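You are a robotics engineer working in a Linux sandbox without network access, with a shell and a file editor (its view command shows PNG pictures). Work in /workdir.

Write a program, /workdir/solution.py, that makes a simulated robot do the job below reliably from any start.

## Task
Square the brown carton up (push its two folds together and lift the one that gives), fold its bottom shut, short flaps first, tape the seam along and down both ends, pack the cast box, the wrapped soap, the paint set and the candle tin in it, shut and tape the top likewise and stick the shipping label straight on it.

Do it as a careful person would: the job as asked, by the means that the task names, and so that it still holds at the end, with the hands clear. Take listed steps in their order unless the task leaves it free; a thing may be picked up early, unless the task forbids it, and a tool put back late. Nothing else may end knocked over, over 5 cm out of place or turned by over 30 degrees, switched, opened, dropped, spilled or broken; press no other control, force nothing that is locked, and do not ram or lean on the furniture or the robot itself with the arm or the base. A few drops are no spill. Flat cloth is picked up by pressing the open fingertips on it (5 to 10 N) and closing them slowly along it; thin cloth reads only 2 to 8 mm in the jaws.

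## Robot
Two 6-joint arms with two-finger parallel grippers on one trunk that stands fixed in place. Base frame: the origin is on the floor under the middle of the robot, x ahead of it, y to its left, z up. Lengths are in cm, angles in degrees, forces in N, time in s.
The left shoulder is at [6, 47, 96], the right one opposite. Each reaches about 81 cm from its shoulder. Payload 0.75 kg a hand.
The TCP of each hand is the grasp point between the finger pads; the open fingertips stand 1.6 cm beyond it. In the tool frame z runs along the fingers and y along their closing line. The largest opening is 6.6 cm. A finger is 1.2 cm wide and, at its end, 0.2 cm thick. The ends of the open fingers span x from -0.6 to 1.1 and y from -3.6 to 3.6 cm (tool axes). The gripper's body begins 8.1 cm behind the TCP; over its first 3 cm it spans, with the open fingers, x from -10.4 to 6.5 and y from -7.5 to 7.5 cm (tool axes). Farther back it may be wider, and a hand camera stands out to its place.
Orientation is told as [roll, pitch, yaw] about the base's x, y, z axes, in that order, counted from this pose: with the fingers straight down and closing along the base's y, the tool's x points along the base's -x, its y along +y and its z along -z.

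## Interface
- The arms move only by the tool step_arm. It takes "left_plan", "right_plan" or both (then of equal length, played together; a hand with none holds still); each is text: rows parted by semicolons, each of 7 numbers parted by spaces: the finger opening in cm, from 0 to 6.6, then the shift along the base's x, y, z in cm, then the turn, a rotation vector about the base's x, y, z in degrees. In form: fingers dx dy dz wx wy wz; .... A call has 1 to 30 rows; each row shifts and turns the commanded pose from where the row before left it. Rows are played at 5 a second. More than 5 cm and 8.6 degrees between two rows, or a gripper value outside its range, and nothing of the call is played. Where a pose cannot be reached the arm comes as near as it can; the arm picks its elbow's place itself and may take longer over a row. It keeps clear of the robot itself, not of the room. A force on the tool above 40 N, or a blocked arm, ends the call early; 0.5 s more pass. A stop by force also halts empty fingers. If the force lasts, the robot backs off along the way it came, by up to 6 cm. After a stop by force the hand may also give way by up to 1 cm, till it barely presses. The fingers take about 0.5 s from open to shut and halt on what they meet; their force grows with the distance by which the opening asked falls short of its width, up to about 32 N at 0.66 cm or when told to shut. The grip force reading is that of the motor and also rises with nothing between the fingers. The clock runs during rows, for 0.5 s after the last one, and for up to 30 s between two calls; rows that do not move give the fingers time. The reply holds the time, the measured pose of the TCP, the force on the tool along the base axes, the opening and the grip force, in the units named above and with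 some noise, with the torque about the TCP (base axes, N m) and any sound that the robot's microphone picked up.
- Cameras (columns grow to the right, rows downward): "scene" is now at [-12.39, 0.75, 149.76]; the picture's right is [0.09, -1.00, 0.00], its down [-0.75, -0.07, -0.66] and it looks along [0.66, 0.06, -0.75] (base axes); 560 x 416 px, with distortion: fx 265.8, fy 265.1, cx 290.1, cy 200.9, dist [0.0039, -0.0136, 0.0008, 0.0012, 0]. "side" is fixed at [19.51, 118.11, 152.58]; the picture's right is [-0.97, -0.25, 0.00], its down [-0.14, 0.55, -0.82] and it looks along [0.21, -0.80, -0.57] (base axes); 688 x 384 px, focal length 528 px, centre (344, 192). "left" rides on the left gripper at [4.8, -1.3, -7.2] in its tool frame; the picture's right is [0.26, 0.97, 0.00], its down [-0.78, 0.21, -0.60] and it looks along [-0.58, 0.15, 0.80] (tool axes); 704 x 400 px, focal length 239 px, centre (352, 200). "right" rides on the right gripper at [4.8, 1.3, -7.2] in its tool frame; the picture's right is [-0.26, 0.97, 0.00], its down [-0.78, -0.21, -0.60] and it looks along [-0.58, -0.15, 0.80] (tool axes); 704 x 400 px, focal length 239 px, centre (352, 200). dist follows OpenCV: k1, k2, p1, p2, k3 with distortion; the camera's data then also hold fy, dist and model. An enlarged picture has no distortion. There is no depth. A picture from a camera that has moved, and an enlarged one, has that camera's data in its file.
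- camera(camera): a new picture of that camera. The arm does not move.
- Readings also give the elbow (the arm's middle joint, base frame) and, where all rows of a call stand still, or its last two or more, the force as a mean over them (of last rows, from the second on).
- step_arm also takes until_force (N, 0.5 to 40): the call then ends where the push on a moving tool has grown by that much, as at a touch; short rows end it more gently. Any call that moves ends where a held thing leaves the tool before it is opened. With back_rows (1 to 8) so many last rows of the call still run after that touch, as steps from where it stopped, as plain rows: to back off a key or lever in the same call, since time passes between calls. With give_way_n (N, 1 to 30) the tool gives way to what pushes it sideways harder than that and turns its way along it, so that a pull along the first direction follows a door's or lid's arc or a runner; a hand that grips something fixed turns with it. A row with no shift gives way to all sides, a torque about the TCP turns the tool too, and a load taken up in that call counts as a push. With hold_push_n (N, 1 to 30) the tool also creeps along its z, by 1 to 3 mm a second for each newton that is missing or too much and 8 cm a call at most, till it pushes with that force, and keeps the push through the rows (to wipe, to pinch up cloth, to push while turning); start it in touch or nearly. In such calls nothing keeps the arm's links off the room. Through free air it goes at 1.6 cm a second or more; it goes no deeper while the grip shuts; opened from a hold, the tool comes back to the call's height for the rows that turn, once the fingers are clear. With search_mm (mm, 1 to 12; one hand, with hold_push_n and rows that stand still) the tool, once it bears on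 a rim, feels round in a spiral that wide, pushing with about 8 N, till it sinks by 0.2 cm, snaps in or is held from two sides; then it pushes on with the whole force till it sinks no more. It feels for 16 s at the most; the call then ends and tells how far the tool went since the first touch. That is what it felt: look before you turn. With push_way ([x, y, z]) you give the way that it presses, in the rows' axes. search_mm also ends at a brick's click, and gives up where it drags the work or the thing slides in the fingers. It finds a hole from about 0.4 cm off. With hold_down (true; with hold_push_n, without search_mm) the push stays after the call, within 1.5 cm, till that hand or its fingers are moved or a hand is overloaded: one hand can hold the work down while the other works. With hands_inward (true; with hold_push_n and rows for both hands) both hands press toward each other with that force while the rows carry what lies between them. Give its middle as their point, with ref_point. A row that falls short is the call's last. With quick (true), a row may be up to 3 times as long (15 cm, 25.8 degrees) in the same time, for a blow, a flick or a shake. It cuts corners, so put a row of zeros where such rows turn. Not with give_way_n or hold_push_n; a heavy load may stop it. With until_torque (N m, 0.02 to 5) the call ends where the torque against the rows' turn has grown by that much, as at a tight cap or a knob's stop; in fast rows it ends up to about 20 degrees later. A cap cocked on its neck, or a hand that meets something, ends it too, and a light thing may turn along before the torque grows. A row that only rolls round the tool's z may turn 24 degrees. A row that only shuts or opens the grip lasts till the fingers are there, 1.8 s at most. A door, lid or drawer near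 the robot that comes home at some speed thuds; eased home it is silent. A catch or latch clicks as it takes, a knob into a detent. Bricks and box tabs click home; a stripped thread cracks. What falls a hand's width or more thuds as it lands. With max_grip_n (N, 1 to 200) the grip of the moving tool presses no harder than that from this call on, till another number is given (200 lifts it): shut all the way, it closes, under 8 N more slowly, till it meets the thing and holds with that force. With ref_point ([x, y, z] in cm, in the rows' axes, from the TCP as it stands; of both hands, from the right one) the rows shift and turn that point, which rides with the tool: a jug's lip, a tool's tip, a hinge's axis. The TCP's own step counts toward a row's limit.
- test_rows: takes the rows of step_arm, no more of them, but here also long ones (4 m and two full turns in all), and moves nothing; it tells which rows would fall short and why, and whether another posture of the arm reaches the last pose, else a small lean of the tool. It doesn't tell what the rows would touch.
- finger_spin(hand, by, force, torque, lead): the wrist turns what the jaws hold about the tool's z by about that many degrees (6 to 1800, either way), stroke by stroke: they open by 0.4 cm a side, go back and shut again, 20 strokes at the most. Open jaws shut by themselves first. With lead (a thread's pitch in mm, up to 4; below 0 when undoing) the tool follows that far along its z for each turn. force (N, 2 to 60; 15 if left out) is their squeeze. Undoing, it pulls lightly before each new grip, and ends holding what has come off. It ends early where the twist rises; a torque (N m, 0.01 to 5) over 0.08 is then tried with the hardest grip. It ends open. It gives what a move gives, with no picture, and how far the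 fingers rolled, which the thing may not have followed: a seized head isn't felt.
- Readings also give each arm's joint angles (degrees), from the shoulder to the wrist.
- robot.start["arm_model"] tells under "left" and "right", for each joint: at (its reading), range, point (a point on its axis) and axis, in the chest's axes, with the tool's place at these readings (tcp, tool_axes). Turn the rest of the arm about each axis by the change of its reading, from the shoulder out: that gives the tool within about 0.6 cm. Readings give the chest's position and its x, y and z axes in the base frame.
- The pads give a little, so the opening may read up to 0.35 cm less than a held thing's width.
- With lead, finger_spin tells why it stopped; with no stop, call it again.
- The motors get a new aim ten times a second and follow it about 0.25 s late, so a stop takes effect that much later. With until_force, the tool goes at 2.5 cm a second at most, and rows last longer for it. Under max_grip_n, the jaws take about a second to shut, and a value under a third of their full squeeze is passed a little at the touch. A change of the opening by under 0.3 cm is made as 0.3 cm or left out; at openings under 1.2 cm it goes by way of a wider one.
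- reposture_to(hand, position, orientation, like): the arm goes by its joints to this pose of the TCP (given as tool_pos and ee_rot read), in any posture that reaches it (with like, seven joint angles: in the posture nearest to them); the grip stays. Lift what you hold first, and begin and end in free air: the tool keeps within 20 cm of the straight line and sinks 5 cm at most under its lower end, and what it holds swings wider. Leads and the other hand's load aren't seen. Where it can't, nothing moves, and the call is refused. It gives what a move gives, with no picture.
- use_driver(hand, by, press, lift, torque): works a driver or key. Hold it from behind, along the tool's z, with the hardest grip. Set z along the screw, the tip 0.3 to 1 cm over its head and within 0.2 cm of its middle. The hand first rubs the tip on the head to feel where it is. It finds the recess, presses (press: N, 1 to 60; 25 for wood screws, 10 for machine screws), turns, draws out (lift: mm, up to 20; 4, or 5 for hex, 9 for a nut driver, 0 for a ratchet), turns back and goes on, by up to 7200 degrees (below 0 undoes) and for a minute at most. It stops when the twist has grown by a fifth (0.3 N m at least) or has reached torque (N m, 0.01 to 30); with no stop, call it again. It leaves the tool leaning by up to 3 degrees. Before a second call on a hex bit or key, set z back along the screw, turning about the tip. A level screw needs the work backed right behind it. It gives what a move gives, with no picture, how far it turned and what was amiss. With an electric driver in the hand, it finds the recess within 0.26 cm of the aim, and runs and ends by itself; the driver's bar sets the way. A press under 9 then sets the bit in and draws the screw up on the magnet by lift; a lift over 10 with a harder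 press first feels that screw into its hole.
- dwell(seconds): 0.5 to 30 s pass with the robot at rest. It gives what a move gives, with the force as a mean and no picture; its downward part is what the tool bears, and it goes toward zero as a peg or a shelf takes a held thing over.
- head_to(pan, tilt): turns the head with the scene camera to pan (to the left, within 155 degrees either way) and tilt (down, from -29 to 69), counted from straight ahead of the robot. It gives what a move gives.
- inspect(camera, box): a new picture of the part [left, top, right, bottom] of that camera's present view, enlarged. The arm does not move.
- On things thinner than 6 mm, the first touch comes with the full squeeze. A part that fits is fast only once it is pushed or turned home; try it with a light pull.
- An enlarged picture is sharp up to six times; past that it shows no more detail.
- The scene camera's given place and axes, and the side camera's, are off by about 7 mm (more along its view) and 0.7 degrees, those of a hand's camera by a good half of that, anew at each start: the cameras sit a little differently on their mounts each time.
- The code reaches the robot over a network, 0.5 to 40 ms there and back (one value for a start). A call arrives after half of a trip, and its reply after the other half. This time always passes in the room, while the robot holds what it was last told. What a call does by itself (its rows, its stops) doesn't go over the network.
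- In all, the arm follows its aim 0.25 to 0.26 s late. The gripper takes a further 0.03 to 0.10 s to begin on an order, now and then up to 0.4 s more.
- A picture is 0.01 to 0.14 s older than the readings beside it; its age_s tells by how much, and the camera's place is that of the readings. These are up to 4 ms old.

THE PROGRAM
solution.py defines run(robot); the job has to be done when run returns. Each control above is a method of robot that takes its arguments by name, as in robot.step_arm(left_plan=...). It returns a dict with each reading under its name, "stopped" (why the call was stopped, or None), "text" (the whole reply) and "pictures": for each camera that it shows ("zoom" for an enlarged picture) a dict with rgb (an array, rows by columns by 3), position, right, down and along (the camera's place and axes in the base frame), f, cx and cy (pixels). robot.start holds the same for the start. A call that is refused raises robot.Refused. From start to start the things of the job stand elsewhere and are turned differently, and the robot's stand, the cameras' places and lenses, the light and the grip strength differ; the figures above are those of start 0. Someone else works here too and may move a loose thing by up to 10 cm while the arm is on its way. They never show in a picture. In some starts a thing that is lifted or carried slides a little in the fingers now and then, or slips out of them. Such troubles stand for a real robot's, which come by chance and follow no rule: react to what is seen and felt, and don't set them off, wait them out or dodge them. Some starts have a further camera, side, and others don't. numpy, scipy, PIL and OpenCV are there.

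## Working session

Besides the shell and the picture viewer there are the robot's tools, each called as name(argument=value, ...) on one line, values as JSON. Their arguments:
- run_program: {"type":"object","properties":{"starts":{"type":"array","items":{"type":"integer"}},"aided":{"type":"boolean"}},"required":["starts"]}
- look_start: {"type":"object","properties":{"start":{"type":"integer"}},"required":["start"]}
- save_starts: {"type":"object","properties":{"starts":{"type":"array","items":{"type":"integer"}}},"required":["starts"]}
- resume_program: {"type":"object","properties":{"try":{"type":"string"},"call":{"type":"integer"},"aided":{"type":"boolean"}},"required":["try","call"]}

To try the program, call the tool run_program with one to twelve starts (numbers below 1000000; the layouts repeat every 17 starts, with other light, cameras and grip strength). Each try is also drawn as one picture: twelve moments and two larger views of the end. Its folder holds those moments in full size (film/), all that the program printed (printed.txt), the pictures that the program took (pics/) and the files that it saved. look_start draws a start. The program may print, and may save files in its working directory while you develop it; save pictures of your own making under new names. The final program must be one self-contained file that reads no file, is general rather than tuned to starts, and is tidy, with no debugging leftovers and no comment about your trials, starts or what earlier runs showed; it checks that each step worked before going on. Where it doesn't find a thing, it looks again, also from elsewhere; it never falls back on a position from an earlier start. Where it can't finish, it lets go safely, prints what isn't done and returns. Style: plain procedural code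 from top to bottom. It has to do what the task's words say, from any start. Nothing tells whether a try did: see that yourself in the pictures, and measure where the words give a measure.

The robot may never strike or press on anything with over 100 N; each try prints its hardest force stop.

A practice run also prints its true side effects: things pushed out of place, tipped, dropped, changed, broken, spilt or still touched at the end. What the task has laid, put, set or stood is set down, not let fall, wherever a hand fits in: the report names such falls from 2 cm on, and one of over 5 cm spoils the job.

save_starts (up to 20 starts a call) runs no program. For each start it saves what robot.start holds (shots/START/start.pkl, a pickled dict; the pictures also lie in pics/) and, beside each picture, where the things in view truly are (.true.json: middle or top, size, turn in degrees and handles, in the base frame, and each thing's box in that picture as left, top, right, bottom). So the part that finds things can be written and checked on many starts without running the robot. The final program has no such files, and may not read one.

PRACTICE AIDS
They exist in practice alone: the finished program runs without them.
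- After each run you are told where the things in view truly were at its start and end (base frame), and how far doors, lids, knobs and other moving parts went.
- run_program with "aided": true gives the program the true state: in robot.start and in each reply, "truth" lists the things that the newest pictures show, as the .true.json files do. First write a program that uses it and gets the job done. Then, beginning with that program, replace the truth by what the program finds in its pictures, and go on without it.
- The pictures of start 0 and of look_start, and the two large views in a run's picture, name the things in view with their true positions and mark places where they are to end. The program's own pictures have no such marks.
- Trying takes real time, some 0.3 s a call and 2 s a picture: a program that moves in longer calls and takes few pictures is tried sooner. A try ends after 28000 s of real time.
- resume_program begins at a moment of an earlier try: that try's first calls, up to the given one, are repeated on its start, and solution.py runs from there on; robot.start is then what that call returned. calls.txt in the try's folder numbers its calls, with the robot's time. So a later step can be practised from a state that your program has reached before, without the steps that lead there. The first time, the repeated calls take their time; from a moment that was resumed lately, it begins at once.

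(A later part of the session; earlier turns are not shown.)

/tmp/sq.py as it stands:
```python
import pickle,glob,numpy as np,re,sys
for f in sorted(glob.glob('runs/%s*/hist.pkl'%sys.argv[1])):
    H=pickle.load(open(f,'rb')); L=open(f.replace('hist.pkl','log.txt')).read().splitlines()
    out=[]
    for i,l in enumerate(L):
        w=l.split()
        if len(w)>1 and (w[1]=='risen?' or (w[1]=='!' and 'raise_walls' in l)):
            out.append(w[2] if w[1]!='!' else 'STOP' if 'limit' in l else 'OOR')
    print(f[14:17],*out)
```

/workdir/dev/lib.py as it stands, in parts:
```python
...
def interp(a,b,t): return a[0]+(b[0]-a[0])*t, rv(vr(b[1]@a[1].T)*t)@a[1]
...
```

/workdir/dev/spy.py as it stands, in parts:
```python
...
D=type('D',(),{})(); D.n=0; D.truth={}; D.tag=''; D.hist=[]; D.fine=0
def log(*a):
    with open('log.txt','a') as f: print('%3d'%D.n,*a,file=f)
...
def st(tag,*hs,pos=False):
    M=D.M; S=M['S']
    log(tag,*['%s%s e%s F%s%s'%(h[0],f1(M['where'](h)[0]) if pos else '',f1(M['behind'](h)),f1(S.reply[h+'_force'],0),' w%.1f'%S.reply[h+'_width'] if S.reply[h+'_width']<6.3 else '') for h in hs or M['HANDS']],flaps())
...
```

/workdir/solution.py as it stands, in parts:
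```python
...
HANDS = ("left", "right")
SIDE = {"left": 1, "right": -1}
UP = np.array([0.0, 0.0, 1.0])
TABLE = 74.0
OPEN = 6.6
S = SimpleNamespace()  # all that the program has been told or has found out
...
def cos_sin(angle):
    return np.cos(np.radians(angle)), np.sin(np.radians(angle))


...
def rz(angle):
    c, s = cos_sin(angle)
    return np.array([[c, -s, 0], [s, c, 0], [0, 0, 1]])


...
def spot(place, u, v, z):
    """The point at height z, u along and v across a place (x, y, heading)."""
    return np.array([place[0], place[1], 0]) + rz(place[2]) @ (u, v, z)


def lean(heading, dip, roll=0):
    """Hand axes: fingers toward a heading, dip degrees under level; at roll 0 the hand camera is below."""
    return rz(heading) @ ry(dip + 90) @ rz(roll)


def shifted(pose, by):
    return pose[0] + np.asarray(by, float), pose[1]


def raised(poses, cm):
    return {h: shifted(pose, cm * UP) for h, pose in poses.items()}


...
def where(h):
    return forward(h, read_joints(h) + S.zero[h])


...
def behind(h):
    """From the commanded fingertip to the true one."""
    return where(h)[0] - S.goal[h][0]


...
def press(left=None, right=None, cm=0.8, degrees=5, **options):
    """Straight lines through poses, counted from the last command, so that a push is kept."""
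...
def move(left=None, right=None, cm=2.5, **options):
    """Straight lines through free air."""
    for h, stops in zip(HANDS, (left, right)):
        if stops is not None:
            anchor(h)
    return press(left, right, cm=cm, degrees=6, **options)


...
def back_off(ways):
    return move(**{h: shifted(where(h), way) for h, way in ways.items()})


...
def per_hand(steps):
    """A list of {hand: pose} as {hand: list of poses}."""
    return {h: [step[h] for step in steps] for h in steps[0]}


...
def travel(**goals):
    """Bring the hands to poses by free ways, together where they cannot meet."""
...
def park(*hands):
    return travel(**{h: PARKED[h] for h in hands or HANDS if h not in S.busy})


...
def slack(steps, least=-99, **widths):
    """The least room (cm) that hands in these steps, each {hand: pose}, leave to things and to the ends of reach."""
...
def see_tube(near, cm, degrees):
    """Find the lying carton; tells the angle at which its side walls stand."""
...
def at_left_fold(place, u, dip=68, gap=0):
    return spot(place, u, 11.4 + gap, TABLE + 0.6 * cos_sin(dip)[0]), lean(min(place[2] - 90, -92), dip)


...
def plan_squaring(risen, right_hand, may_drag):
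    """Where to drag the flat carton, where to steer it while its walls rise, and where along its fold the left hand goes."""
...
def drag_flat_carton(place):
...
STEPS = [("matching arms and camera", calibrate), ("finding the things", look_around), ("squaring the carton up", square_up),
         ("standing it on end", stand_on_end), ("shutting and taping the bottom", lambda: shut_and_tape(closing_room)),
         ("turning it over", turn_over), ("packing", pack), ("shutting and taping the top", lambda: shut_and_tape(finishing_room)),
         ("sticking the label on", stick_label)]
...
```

```bash
cd /workdir; ./lgs 085_start222 2 2 xxxx 200 | head -60; diff dev/src_084/60_square.py dev/src/60_square.py | head -40
```

```text
 30 == 2 squaring the carton up t=37 wall=128
 31 tube 2 err [0.58 0.48 0.47] 0.94 | (32.7,-12.4,74.2) -61 0
 31 chose (array([ 33.28, -11.92, 29.47]), array([ 34.76, -14.53, 5.47]), 1) room 1.2
 34 down l e(0.1,-0.0,0.4) F(-3,6,5) w0.0 r e(-0.0,0.1,0.1) F(-3,-1,3) | (32.7,-12.4,74.2) -61 0
 36 in l e(0.1,0.1,0.1) F(-6,10,5) w0.0 r e(0.1,-0.7,-0.2) F(10,-4,-2) | (32.7,-12.4,74.2) -61 0
 38 risen? 0.25 | (32.3,-11.8,77.7) -61 19
 39 risen l e(0.0,0.4,-0.6) F(5,-6,-2) w0.0 r e(-0.2,0.0,0.0) F(-6,-1,2) | (32.7,-12.2,74.2) -61 0
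 42 tube 2 err [ 0.48 0.45 -0.04] 0.94 | (32.7,-12.2,74.2) -61 0
 42 chose (array([ 33.18, -11.75, 28.96]), array([ 34.63, -14.38, 4.96]), 1) room 1.2
 45 down l e(-0.1,-0.1,0.4) F(-3,9,10) w0.0 r e(-0.2,-0.0,0.0) F(-2,0,2) | (32.7,-12.2,74.2) -61 0
 47 in l e(-0.2,0.1,-0.2) F(-5,12,5) w0.0 r e(0.2,-0.8,-0.2) F(9,-4,-2) | (32.7,-12.3,74.2) -61 0
 49 risen? 0.25 | (32.3,-11.8,77.8) -62 19
 50 risen l e(-0.2,0.0,-0.6) F(4,-7,-3) w0.0 r e(-0.1,-0.0,-0.0) F(-7,-0,3) | (32.6,-12.3,74.2) -62 0
 53 tube 2 err [0.53 0.54 0.49] 0.93 | (32.6,-12.3,74.2) -62 0
 53 chose (array([ 33.13, -11.76, 28.49]), array([ 34.56, -14.39, 5.49]), 1) room 1.2
 56 down l e(-0.0,-0.1,0.4) F(-5,9,9) w0.0 r e(-0.1,0.0,0.0) F(-5,-1,3) | (32.6,-12.3,74.2) -62 0
 58 in l e(-0.1,0.1,-0.2) F(-5,10,2) w0.0 r e(0.2,-0.8,-0.1) F(7,-5,-3) | (32.6,-12.3,74.2) -62 0
 60 risen? 0.25 | (32.2,-11.7,77.8) -62 19
 61 risen l e(-0.0,0.1,-0.6) F(4,-7,-3) w0.0 r e(-0.1,-0.0,-0.1) F(-7,-1,3) | (32.5,-12.2,74.2) -62 0
 64 tube 2 err [0.56 0.51 0.21] 0.94 | (32.5,-12.2,74.2) -62 0
 64 chose (array([ 33.06, -11.69, 28.21]), array([ 34.48, -14.34, 5.21]), 1) room 1.2
 67 down l e(-0.0,-0.2,0.4) F(-3,10,11) w0.0 r e(-0.2,-0.0,0.1) F(-1,0,2) | (32.5,-12.2,74.2) -62 0
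 69 in l e(-0.1,-0.0,0.1) F(-5,11,6) w0.0 r e(0.1,-0.8,-0.2) F(10,-4,-2) | (32.5,-12.3,74.2) -62 0
 71 risen? 0.25 | (32.1,-11.6,77.7) -62 19
 72 risen l e(-0.1,0.1,-0.6) F(5,-7,-3) w0.0 r e(-0.2,0.0,-0.0) F(-6,-0,3) | (32.4,-12.1,74.2) -62 0
 75 tube 2 err [ 0.52 0.52 -0.18] 0.93 | (32.4,-12.1,74.2) -62 0
 75 chose (array([ 32.92, -11.58, 27.82]), array([ 34.32, -14.23, 4.82]), 1) room 1.2
 78 down l e(0.1,-0.0,0.4) F(-4,10,13) w0.0 r e(0.1,0.1,0.2) F(-2,-0,2) | (32.4,-12.1,74.2) -62 0
 80 in l e(-0.1,0.3,-0.2) F(-6,13,7) w0.0 r e(-0.1,-0.7,-0.3) F(11,-5,-4) | (32.3,-12.0,74.2) -63 0
 82 risen? 0.25 | (32.0,-11.4,77.7) -63 19
 83 risen l e(-0.1,0.2,-0.6) F(4,-7,-1) w0.0 r e(-0.3,0.1,0.1) F(-6,0,2) | (32.4,-12.1,74.2) -63 0
 86 tube 2 err [0.42 0.67 0.59] 0.94 | (32.4,-12.1,74.2) -63 0
 86 chose (array([ 32.82, -11.43, 27.59]), array([ 34.21, -14.09, 4.59]), 1) room 1.2
 89 down l e(-0.0,-0.2,0.4) F(-4,10,12) w0.0 r e(0.2,0.1,0.2) F(-4,-1,3) | (32.4,-12.1,74.2) -63 0
 91 in l e(-0.2,0.1,-0.2) F(-6,14,6) w0.0 r e(0.2,-0.7,-0.3) F(10,-5,-3) | (32.3,-12.0,74.2) -63 0
 93 risen? 0.25 | (32.0,-11.3,77.8) -63 19
 94 risen l e(-0.1,0.0,-0.6) F(5,-7,-2) w0.0 r e(-0.1,0.1,0.1) F(-7,-0,2) | (32.2,-11.9,74.2) -63 0
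 97 tube 2 err [ 0.63 0.53 -0.04] 0.94 | (32.2,-11.9,74.2) -63 0
 97 chose (array([ 32.83, -11.37, 26.96]), array([ 34.19, -14.04, 4.96]), 1) room 1.2
100 down l e(-0.0,-0.1,0.4) F(-4,10,13) w0.0 r e(-0.1,0.1,0.1) F(-0,0,3) | (32.2,-11.9,74.2) -63 0
102 in l e(-0.0,-0.0,0.1) F(-5,11,6) w0.0 r e(0.1,-0.7,-0.2) F(10,-4,-4) | (32.2,-11.9,74.2) -64 0
104 risen? 0.25 | (31.8,-11.2,77.7) -63 19
105 risen l e(-0.2,0.2,-0.6) F(4,-7,-3) w0.0 r e(-0.2,0.1,0.1) F(-6,-0,3) | (32.0,-11.7,74.2) -64 0
108 tube 2 err [0.55 0.72 0.36] 0.93 | (32.0,-11.7,74.2) -64 0
108 chose (array([ 32.55, -10.98, 26.36]), array([ 33.88, -13.67, 5.36]), 1) room 1.2
111 down l e(-0.2,-0.2,0.4) F(-6,10,13) w0.0 r e(-0.0,0.1,0.1) F(-5,-1,3) | (32.0,-11.7,74.2) -64 0
113 in l e(-0.2,0.1,-0.2) F(-7,14,7) w0.0 r e(0.2,-0.7,-0.2) F(10,-4,-3) | (31.9,-11.6,74.2) -64 0
115 risen? 0.25 | (31.7,-10.9,77.7) -64 19
116 risen l e(-0.1,0.0,-0.6) F(3,-8,-3) w0.0 r e(-0.0,0.1,0.1) F(-7,-1,2) | (31.9,-11.5,74.2) -64 0
119 tube 2 err [ 0.48 0.53 -0.14] 0.93 | (31.9,-11.5,74.2) -64 0
119 chose (array([ 32.38, -10.97, 25.86]), array([ 33.69, -13.67, 4.86]), 1) room 1.2
122 down l e(0.1,-0.1,0.4) F(-5,10,10) w0.0 r e(0.0,0.1,0.1) F(-4,-1,2) | (31.9,-11.5,74.2) -64 0
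124 in l e(-0.1,0.2,-0.2) F(-7,14,6) w0.0 r e(0.2,-0.7,-0.2) F(10,-5,-4) | (31.8,-11.5,74.2) -65 0
125 ! raise_walls<square_up row 17 (right hand): F passed its limit at 40 N (the reading 
125 risen l e(0.0,0.0,0.0) F(-2,2,4) w0.0 r e(0.0,0.0,0.0) F(-1,0,1) | (31.6,-10.9,77.8) -65 19
126 ! square_up<drive row 6 (right hand): F passed its limit at 43 N (the readings 
129 tube 2 err [ 0.61 0.67 -0.6 ] 0.92 | (30.5,-10.6,74.2) -70 0
129 chose (array([31.11, -9.93, 19.4 ]), array([ 33.1 , -15.59, 5.4 ]), 1) room 1.2
132 down l e(0.0,-0.2,0.4) F(-4,8,11) w0.0 r e(0.1,0.1,0.1) F(-3,-1,3) | (30.5,-10.6,74.2) -70 0
134 in l e(-0.1,0.3,-0.2) F(-8,15,10) w0.0 r e(0.1,-0.7,-0.2) F(6,-8,-5) | (30.5,-10.4,74.2) -71 0
42,43c42,43
<     return (spot(place, 0, -11.3 - radius * c - 1.6 * gap, TABLE + 0.25 + radius * s),
<             lean(place[2] + 90, np.interp(angle, (30, 75), (60, 47))))
---
>     return (spot(place, 0, -11.3 - radius * c - 1.6 * gap, TABLE + 0.17 + radius * s),
>             lean(place[2] + 90, np.interp(angle, (0, 30, 75), (70, 60, 47))))
113c113
<     dip = 41 if slack([{"left": at_left_fold(place, u, 41, 1)}], left=0) > 0.5 else 68
---
>     dip = 41 if risen and slack([{"left": at_left_fold(place, u, 41, 1)}], left=0) > 0.5 else 68
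165c165
<     for _ in range(9):
---
>     for _ in range(14):
191c191
<     aloft = [raised(side_flaps(S.carton + (end - S.carton) * t, 32 + (dip - 32) * t, tipped * t), min(2.2, 12 * t))
---
>     aloft = [raised(side_flaps(S.carton + (end - S.carton) * t**3, 32 + (dip - 32) * t, tipped * t), min(2.2, 12 * t))
199c199,202
<         return least_of(least, lambda: place[0] - S.table_x[0] - 8.5, lambda: slack(standing_up(place, dip, 5)[::-1], least),
---
>         c, s = cos_sin(dip - 43)
>         wall = np.array([(-HALF_WIDTH - d * c, v, TABLE + d * s) for d in range(8, 17) for v in (-11.2, 11.2)])
>         return least_of(least, lambda: place[0] - S.table_x[0] - 8.5, lambda: clearance(placed(wall, place), [ROOM["deck"]]) + 0.5,
>                         lambda: slack(standing_up(place, dip, 5)[::-1], least),
206c209
< def stand_on_end():
---
> def tip_up():
234c237,250
<     see_carton()
---
>     park()
> 
> 
> def stand_on_end():
>     for _ in range(3):
>         tip_up()
>         picture, lying = view(spot(S.carton, 0, 0, TABLE + 10), 26), S.carton - (0, 0, 90)
>         fit = locate(picture, carton_shape(S.flaps), S.carton, 8, 15)[1]
```

```bash
cd /workdir; ls runs/085_start222/my | head -50 | tr '\n' ' '; python3 dev/hs.py 085_start222 33 40 r; cat dev/hs.py; cat dev/spy.py | head -120
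```

```text
002_s_aim_head-begin.pkl 002_s_aim_head-begin.png 004_z_calibrate-drive.pkl 004_z_calibrate-drive.png 005_z_calibrate-drive.pkl 005_z_calibrate-drive.png 007_z_calibrate-drive.pkl 007_z_calibrate-drive.png 008_z_calibrate-drive.pkl 008_z_calibrate-drive.png 010_z_calibrate-drive.pkl 010_z_calibrate-drive.png 011_z_calibrate-drive.pkl 011_z_calibrate-drive.png 013_z_calibrate-drive.pkl 013_z_calibrate-drive.png 014_z_calibrate-drive.pkl 014_z_calibrate-drive.png 016_z_calibrate-drive.pkl 016_z_calibrate-drive.png 017_z_calibrate-drive.pkl 017_z_calibrate-drive.png 019_z_calibrate-drive.pkl 019_z_calibrate-drive.png 020_z_calibrate-drive.pkl 020_z_calibrate-drive.png 022_z_calibrate-drive.pkl 022_z_calibrate-drive.png 023_z_calibrate-drive.pkl 023_z_calibrate-drive.png 025_z_calibrate-drive.pkl 025_z_calibrate-drive.png 026_z_calibrate-drive.pkl 026_z_calibrate-drive.png 028_z_named-view.pkl 028_z_named-view.png 029_z_named-view.pkl 029_z_named-view.png 030_z_named-view.pkl 030_z_named-view.png 031_z_named-view.pkl 031_z_named-view.png 038_z_named-view.pkl 038_z_named-view.png 042_z_named-view.pkl 042_z_named-view.png 049_z_named-view.pkl 049_z_named-view.png 053_z_named-view.pkl 053_z_named-view.png 33 raise_walls<sq r(46.8,-35.7,75.4) e(0.1,-0.0,0.2) r(0,-0,0) F(2,0,3) q(7,37,0,97,20,58,-132)  | (32.7,-12.4,74.2) -61 0
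34 raise_walls<sq r(46.7,-35.6,74.3) e(-0.0,0.1,0.1) r(0,-0,0) F(-3,-1,3) q(7,38,0,97,20,57,-133)  | (32.7,-12.4,74.2) -61 0
35 raise_walls<sq r(46.7,-35.6,74.2) e(-0.0,0.1,-0.1) r(0,-0,0) F(-2,-0,-0) q(7,38,0,97,20,56,-132)  | (32.7,-12.4,74.2) -61 0
36 raise_walls<sq r(46.0,-35.0,74.2) e(0.1,-0.7,-0.2) r(-0,-0,-0) F(10,-4,-2) q(8,38,0,98,21,55,-132)  | (32.7,-12.4,74.2) -61 0
37 raise_walls<sq r(44.9,-32.9,85.9) e(2.2,-4.3,0.2) r(-3,-4,-2) F(20,-31,10) q(5,26,0,97,30,74,-133)  | (32.3,-11.8,77.7) -61 19
39 raise_walls<sq r(46.6,-35.7,75.2) e(-0.2,0.0,0.0) r(0,0,-0) F(-6,-1,2) q(7,37,0,97,20,58,-132)  | (32.7,-12.2,74.2) -61 0
40 back_off<squar r(46.9,-37.7,78.6) e(0.2,-0.0,-0.6) r(-0,0,-0) F(-1,0,-4) q(4,33,0,96,18,63,-132)  | (32.7,-12.2,74.2) -61 0
"""hs RUN FROM TO [hands]: tracking of each call"""
import sys,glob,pickle; sys.path.insert(0,'/workdir/dev')
from sol import *; from spy import f1
d=glob.glob('/workdir/runs/'+sys.argv[1]+'*')[0]; H=pickle.load(open(d+'/hist.pkl','rb')); ck=pickle.load(open(sorted(glob.glob(d+'/ck/*'))[-1],'rb')); vars(S).update(ck['S'])
for e in H:
    if int(sys.argv[2])<=e['n']<=int(sys.argv[3]) and e['name'] in('step_arm','dwell'):
        S.reply=e['r']; hs=[h for h in HANDS if h+'_plan' in e['kw'] and h[0] in (sys.argv[4:] or ['lr'])[0]]
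        print(e['n'],e['who'][:14],*['%s%s e%s r%s F%s q%s'%(h[0],f1(where(h)[0]),f1(where(h)[0]-e['goal'][h][0]),f1(turn_of(where(h)[1]@e['goal'][h][1].T),0),f1(S.reply[h+'_force'],0),f1(S.reply[h+'_joint angles'],0)) for h in hs],e.get('fl',''))
"""dev harness: logs, keeps pictures and truth, checkpoints between steps"""
import os,pickle,sys,time,traceback,shutil,numpy as np,cv2
np.set_printoptions(precision=2,suppress=True,linewidth=170)
D=type('D',(),{})(); D.n=0; D.truth={}; D.tag=''; D.hist=[]; D.fine=0
def log(*a):
    with open('log.txt','a') as f: print('%3d'%D.n,*a,file=f)
QUIET=('left_','right_','clock','chest','head','left joints','right joints','stops so far','stopped in')
class Spy:
    def __init__(s,robot,M): s.r=robot; s.M=M; s.start=robot.start; s.Refused=robot.Refused; s.note(robot.start)
    def note(s,r):
        if 'clock' in r: D.clock=r['clock']
        for t in r.get('truth',[]): D.truth[t['name']]=dict(t,t=D.clock,n=D.n)
    def __getattr__(s,name):
        def f(**kw):
            r=getattr(s.r,name)(**kw); S=s.M['S']
            if name!='test_rows': D.n+=1
            s.note(r); who='<'.join(x.name for x in traceback.extract_stack()[::-1] if x.name not in('f','ask','play','press','move','zoom','<lambda>','<listcomp>','<dictcomp>'))
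            who='<'.join(who.split('<')[:2])
            D.hist.append(dict(n=D.n,name=name,who=who,kw=kw,r={k:v for k,v in r.items() if k not in('pictures','truth')},goal=dict(getattr(S,'goal',{})),fl=flaps()))
            if name=='step_arm':
                extra=[l[:150] for l in r['text'].split('\n') if not l.startswith(QUIET)]
                if r['stopped'] or extra: log('  !',who,(r['stopped'] or '').replace('stopped in ','').replace('the force on the tool','F')[:60],extra or '')
            for k,c in r.get('pictures',{}).items():
                if name=='step_arm': continue
                os.makedirs('my',exist_ok=True); b='my/%03d_%s_%s'%(D.n,k[0],who.replace('<','-'))
                cv2.imwrite(b+'.png',c['rgb'][:,:,::-1])
                pickle.dump(dict({a:v for a,v in c.items() if a!='rgb'},truth=dict(D.truth),S={a:v for a,v in vars(S).items() if a!='robot'},n=D.n),open(b+'.pkl','wb'))
            return r
        return f
def f1(v,d=1): return '('+','.join('%.*f'%(d,x) for x in v)+')'
def flaps():
    s=[''.join(w[0] if w!='back' else 'k' for w in n.split()[2:])+'=%.0f'%t['now'] for n,t in D.truth.items() if n.startswith('brown carton ') and 'now' in t and t['n']==D.n and abs(t['now'])>3 and 'back wall' not in n]
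    b=D.truth.get('brown carton')
    return ' '.join(sorted(s,key=lambda x:(x[1],x[0])))+(' | %s %.0f %.0f'%(f1(b['centre']),b['yaw'],b['tilt']) if b and b['n']==D.n else '')
def st(tag,*hs,pos=False):
    M=D.M; S=M['S']
    log(tag,*['%s%s e%s F%s%s'%(h[0],f1(M['where'](h)[0]) if pos else '',f1(M['behind'](h)),f1(S.reply[h+'_force'],0),' w%.1f'%S.reply[h+'_width'] if S.reply[h+'_width']<6.3 else '') for h in hs or M['HANDS']],flaps())
def drive(robot,M,resume=None,until=None):
    S=M['S']; D.M=M; steps=M['STEPS']; names=[s[0] if isinstance(s[0],str) else s[0].__name__ for s in steps]; k=0; D.clock=0; os.makedirs('ck',exist_ok=True); t0=time.time()
    if resume:
        for f in os.listdir(f'/workdir/runs/{resume[0]}/ck'): 
            if int(f[:2])<=resume[1]: shutil.copy(f'/workdir/runs/{resume[0]}/ck/{f}','ck')
        k=resume[1]; ck=pickle.load(open('ck/%02d.pkl'%k,'rb')); vars(S).update(ck['S']); D.n=ck['n']; D.truth=ck['truth']; S.robot=Spy(robot,M)
    else: M['begin'](Spy(robot,M))
    try:
        for i in range(k,len(steps) if until is None else until+1):
            pickle.dump(dict(S={a:v for a,v in vars(S).items() if a!='robot'},n=D.n,truth=D.truth),open('ck/%02d.pkl'%i,'wb'))
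            log('== %d %s  t=%.0f wall=%.0f'%(i,names[i],D.clock,time.time()-t0)); steps[i][1]()
        pickle.dump(dict(S={a:v for a,v in vars(S).items() if a!='robot'},n=D.n,truth=D.truth),open('ck/%02d.pkl'%(i+1),'wb')); log('== END t=%.0f wall=%.0f'%(D.clock,time.time()-t0),flaps())
    except Exception as e:
        log('FAILED',repr(e),flaps(),'' if type(e).__name__=='Trouble' else ''.join(traceback.format_exc().splitlines(True)[-8:]))
    finally: pickle.dump(D.hist,open('hist.pkl','wb'))
def load(b):
    b=b[:-4] if b[-4]=='.' else b; c=pickle.load(open(b+'.pkl','rb')); c['rgb']=cv2.imread(b+'.png')[:,:,::-1].copy(); return c
```

```bash
cd /workdir; cat build; cat dev/extra.py; cat dev/ed.py; cat lgs; python3 /tmp/sq.py 084; grep -h "down l" runs/084*/log.txt | head -20
```

```text
#!/usr/bin/env python3
"""build [final] | build [RUN STEP] [-u LAST]; lines ending in #dev are dropped from the final"""
import sys,glob,pickle,os,re
os.chdir('/workdir'); a=sys.argv[1:]
src=''.join(open(f).read() for f in sorted(glob.glob('dev/src/*.py')))
clean=''.join(l for l in src.splitlines(True) if not l.rstrip().endswith('#dev')).rstrip()+'\n'
open('dev/sol.py','w').write(clean)
if a==['final']: open('solution.py','w').write(clean); compile(clean,'s','exec'); print('final',len(clean.splitlines()),'lines'); sys.exit()
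until=None; resume=None
if '-u' in a: i=a.index('-u'); until=int(a[i+1]); a=a[:i]+a[i+2:]
if a:
    run=os.path.basename(sorted(glob.glob('runs/'+a[0]+('' if '_' in a[0] else '*')))[0]); resume=(run,int(a[1]))
    print('try',run,'call',pickle.load(open('runs/%s/ck/%02d.pkl'%resume,'rb'))['n'])
src+='\nimport sys; sys.path.insert(0,"/workdir/dev")\nfrom spy import log,st,D,flaps,drive\nexec(open("/workdir/dev/extra.py").read())\ndef run(robot): drive(robot,globals(),%r,%r)\n'%(resume,until)
compile(src,'s','exec'); open('solution.py','w').write(src)

TN={'feeder':'label feeder','tape gun':'red tape gun','flat carton':'brown carton'}
def true_error(name,p):
    t=D.truth.get(TN.get(name,name))
    if not t or t['n']!=D.n: return ''
    return 'err %s'%np.r_[p[:2]-t['centre'][:2],wrap(p[2]-t['yaw']-90*(name in('feeder','flat carton')),180)*(name!='candle tin')]
def true_carton(p=None):
    T=D.truth; b=T.get('brown carton'); t=T.get('brown carton inside')
    if not b or not t or b['n']!=D.n: return None
    f=np.array(b['centre'],float); n=rz(b['yaw']+90)[:2,0]; n=n*np.sign(n@(np.array(t['top'][:2])-f[:2]))
    c=np.r_[f[:2]+7.65*n,180+wrap(b['yaw'],180)]
    return c if p is None else np.r_[p[:2]-c[:2],wrap(p[2]-c[2],180)]
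def true_gun(guess):
    t=D.truth['red tape gun']; c=np.array(t['centre'],float); hd=np.array(t['handles'][0],float)-c
    def f(w):
        R=turn(w)@guess; A=np.abs(R[2])@[15.35,6.25,2.9]
        return np.r_[(R@GH-hd)/0.06,(np.degrees(np.arccos(np.clip(R[2,2],-1,1)))-t['tilt'])/0.4,(A-(t['foot_top_z'][1]-t['foot_top_z'][0])/2)/0.15,w/30]
    return c,turn(least_squares(f,np.zeros(3)).x)@guess
def gun_report(tag,h='right'):
    if D.truth.get('red tape gun',{}).get('n')!=D.n: return log(tag,S.heard[-40:])
    F=gun_frames(S.slip); c,Rg=true_gun(F[:,:3]); C=true_carton(); C=S.carton if C is None else C; o=spot(C,0,0,S.flaps['hinge']+.55); Rc=rz(C[2])
    kin=placed(ROLLER,F); true=c+Rg@ROLLER; f=lambda v,d=1:'('+','.join('%.*f'%(d,x) for x in v)+')'
    G=where(h)[1]@GUN_IN_HAND
    log(tag.replace(' ',''),'true',f((true-o)@Rc),'-est',f((true-kin)@Rc),'dR',f(turn_of(G.T@Rg),0),*(['slip',f(S.slip[:3],0),f(S.slip[3:])] if tag.startswith('saw') else ['T%.2f'%(np.array(S.reply[h+'_torque'])@Rc)[1],'C',f(C-S.carton),''.join(w[0] for w in S.heard.replace('heard','').replace(':',' ').split())[-12:]]))
GH=np.array([-9.36,-1.66,0]); ROL=np.array([14.15,-5.05,0.1])

def far_wall_shot():
    pose=(spot(S.carton,-15,3,S.flaps['hinge']+3),lean(S.carton[2]+180,80,180))
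    try:
        if slack([{'right':pose}])>1.5: travel(right=pose); ask('camera',camera='right'); park()
        else: log('no far shot')
    except Trouble as e: log('no far shot',e)
def sub(f,a,b,n=1):
    p='/workdir/dev/src/'+f; s=open(p).read()
    assert s.count(a)>=1,(f,a[:60]); assert n==0 or s.count(a)==n,(f,a[:60],s.count(a)); open(p,'w').write(s.replace(a,b))
def fn(f,name,new):
    """replace a top-level function"""
    import re
    p='/workdir/dev/src/'+f; s=open(p).read(); m=re.search(r'^def %s\(.*?(?=^\S|\Z)'%name,s,re.S|re.M); assert m,name
    open(p,'w').write(s[:m.start()]+(new.strip('\n')+'\n\n\n' if new.strip() else '')+s[m.end():])
#!/bin/bash
# lgs RUN_start FROMSTEP [TOSTEP] [grep -v] [width]
sed 's/; the commanded pose.*//; s/[fklr]bf=\(9[0-9]\|10[0-9]\) //g; s/[lrk]w=\(8[89]\|9[012]\) //g; s/  */ /g' /workdir/runs/$1/log.txt | sed -n "/== $2/,/== $((${3:-20}+1))/p" | grep -v "${4:-zzzz}" | cut -c1-${5:-170}
204 1.00
206 1.00
207 0.12 1.00 OOR OOR
209 1.00
213 1.00
214 0.12 STOP STOP 0.50 1.00
218 1.00
220 0.00 0.00 1.00
 34 down l e(-0.1,0.0,0.2) F(-8,6,11) w0.0 r e(-0.1,-0.0,0.0) F(-8,-4,7)  | (42.9,10.0,74.2) -78 0
 46 down l e(-0.0,-0.0,0.2) F(-8,7,10) w0.0 r e(-0.3,0.1,-0.1) F(2,0,3) lw=31 | (44.8,-1.1,74.2) -81 0
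 42 down l e(0.0,-0.0,0.5) F(-8,8,10) w0.0 r e(0.2,0.0,0.4) F(-6,-5,12)  | (37.2,1.6,74.2) -103 0
 54 down l e(0.2,-0.2,0.5) F(-6,6,12) w0.0 r e(0.0,0.1,0.1) F(0,0,4) lw=33 rw=33 | (36.6,-3.7,74.2) -103 0
 34 down l e(-0.1,-0.1,0.3) F(-4,8,6) w0.0 r e(0.1,0.3,0.4) F(-7,2,8)  | (39.5,-15.3,74.2) -64 0
 46 down l e(0.2,0.1,0.3) F(-7,9,8) w0.0 r e(-0.0,0.0,0.1) F(-2,0,2)  | (39.3,-14.7,74.2) -65 0
 58 down l e(0.2,-0.1,0.3) F(-6,8,4) w0.0 r e(0.1,-0.2,0.1) F(1,-1,2) lw=18 | (41.2,-20.7,74.2) -89 0
 69 down l e(0.0,-0.1,0.3) F(-4,5,4) w0.0 r e(-0.4,-0.0,-0.0) F(1,0,3) lw=21 | (41.0,-22.0,74.2) -89 0
 34 down l e(0.2,-0.0,0.2) F(-3,2,3) w0.0 r e(-0.0,0.1,0.1) F(-9,-6,14) 
 46 down l e(-0.0,-0.4,0.3) F(-5,9,10) w0.0 r e(-0.1,-0.2,-0.0) F(1,2,2) lw=34 | (35.6,-2.2,74.2) -88 0
 34 down l e(0.2,-0.1,0.3) F(-6,12,15) w0.0 r e(0.2,-0.0,0.2) F(-3,-1,3)  | (32.2,-0.5,74.2) -78 0
 47 down l e(0.1,-0.2,0.3) F(-6,10,12) w0.0 r e(0.1,0.1,0.0) F(1,-0,3) lw=34 | (32.8,-3.4,74.2) -89 0
 42 down l e(0.1,-0.0,0.4) F(-4,14,12) w0.0 r e(0.4,-0.1,0.1) F(-5,0,4)  | (29.8,-14.6,74.2) -67 0
 55 down l e(-0.1,-0.0,0.4) F(-6,14,14) w0.0 r e(0.4,0.1,0.2) F(-2,0,3)  | (29.5,-14.3,74.2) -70 0
 66 down l e(0.1,-0.0,0.4) F(-5,14,12) w0.0 r e(0.4,0.1,0.2) F(-3,-0,4)  | (30.0,-13.8,74.2) -69 0
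 77 down l e(0.1,0.1,0.4) F(-5,12,13) w0.0 r e(0.4,0.1,0.1) F(-4,-1,3)  | (30.0,-13.3,74.2) -71 0
 89 down l e(0.0,0.0,0.4) F(-6,18,17) w0.0 r e(0.2,0.1,0.2) F(-4,1,3) lw=7 rw=7 | (30.4,-12.7,74.2) -73 0
102 down l e(0.3,-0.2,0.4) F(-6,11,10) w0.0 r e(0.0,-0.1,0.1) F(2,0,2) lw=19 rw=19 | (34.7,-23.8,74.2) -86 0
 34 down l e(0.1,-0.4,0.5) F(-6,11,14) w0.0 r e(0.2,0.1,0.1) F(-4,-2,4)  | (31.1,1.4,74.2) -89 0
 47 down l e(0.2,-0.1,0.5) F(-5,6,7) w0.0 r e(-0.1,0.1,0.3) F(1,-1,4) lw=34 rw=34 | (31.4,-10.4,74.2) -91 0
```

```bash
cd /workdir; cp -r dev/src dev/src_085; python3 - <<'E'
s=open('build').read()
s=s.replace("until=None; resume=None\n","until=None; resume=None; exp=''\nif '-x' in a: i=a.index('-x'); exp=open(a[i+1]).read(); a=a[:i]+a[i+2:]\n")
s=s.replace("compile(src,'s','exec'); open","src+=exp\ncompile(src,'s','exec'); open")
open('build','w').write(s)
E
cat > dev/x1.py <<'E'

def experiment():
    near, cm, degrees, drags = (np.mean(S.table_x) - 4, -3, 10), 18, 40, 0
    for _ in range(3):
        angle = see_tube(near, cm, degrees)
        near, tube, u = plan_squaring(0, under_right_fold, drags < 2)
        if near is S.carton: break
        drag_flat_carton(near); drags += 1
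        back_off({h: rz(near[2]) @ (0, 2 * SIDE[h], 4) for h in HANDS if where(h)[0][2] < 92}); park(); cm, degrees = 13, 30
    def tr():
        t = D.truth['brown carton']; return np.r_[t['centre'][:2], t['yaw'] + 90]
    bias = S.carton - tr(); first = True
    for rd, rh, ld in ((60,0,68),(52,0,68),(60,.15,68),(46,0,68),(60,.3,68),(52,.15,68),(52,0,41),(70,.35,68),(60,0,68),(40,0,68)):
        place = tr() + bias
        if D.truth['brown carton']['tilt'] > 5: break
        def right_hand(place, angle, gap=0):
            c, s = cos_sin(angle); radius = np.interp(angle, (0, 20), (14.4, 13.9))
            return (spot(place, 0, -11.3 - radius * c - 1.6 * gap, TABLE + 0.6 * cos_sin(rd)[0] - 0.1 + radius * s), lean(place[2] + 90, rd))
        if slack([{"left": at_left_fold(place, u, ld, 1), "right": right_hand(place, 0, 1)}], left=0) < 0.3: log('skip', rd, rh, ld); continue
        start = {"left": shifted(at_left_fold(place, u, ld, 1), -0.3 * UP), "right": shifted(right_hand(place, 0, 1), -0.2 * UP)}
        S.width.update(left=0, right=OPEN)
        if first: travel(**raised(start, 6)); first = False
        move(**raised(start, 1.2)); press(**start, cm=0.35)
        st(' down')
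        table = {h: np.clip(1.3 * behind(h)[2] + 0.1, 0, 0.9) * UP for h in HANDS}
        leftward, squeeze = rz(place[2])[:, 1], 0
        def hands(angle):
            inward = squeeze * max(0, 1 - angle / 56) * leftward
            return {"left": shifted(at_left_fold(place, u, ld), table["left"] - 0.3 * UP - inward),
                    "right": shifted(right_hand(place, angle), table["right"] + (rh - 0.2) * UP + inward)}
        press(shifted(start['left'], table['left']), shifted(start['right'], table['right'] + rh * UP))
        for _ in range(3):
            press(**hands(0), cm=0.5)
            lack = 0.8 - (behind("left") - behind("right")) @ leftward
            if lack < 0.2: break
            squeeze += min(0.7 * lack, 0.4)
        st(' in', pos=True)
        arc = [hands(a) for a in np.linspace(0, 36, 7)]
        press(**per_hand(arc), cm=1.1, degrees=4)
        st('TOP %d %.2f %d' % (rd, rh, ld))
        press(**per_hand(arc[:0:-1] + [raised(start, 1.2)]), cm=1.3, degrees=4)
STEPS[2] = ('experiment', experiment)
E
./build -u 2 -x dev/x1.py; tail -3 solution.py
```

```text
        st('TOP %d %.2f %d' % (rd, rh, ld))
        press(**per_hand(arc[:0:-1] + [raised(start, 1.2)]), cm=1.3, degrees=4)
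STEPS[2] = ('experiment', experiment)
```

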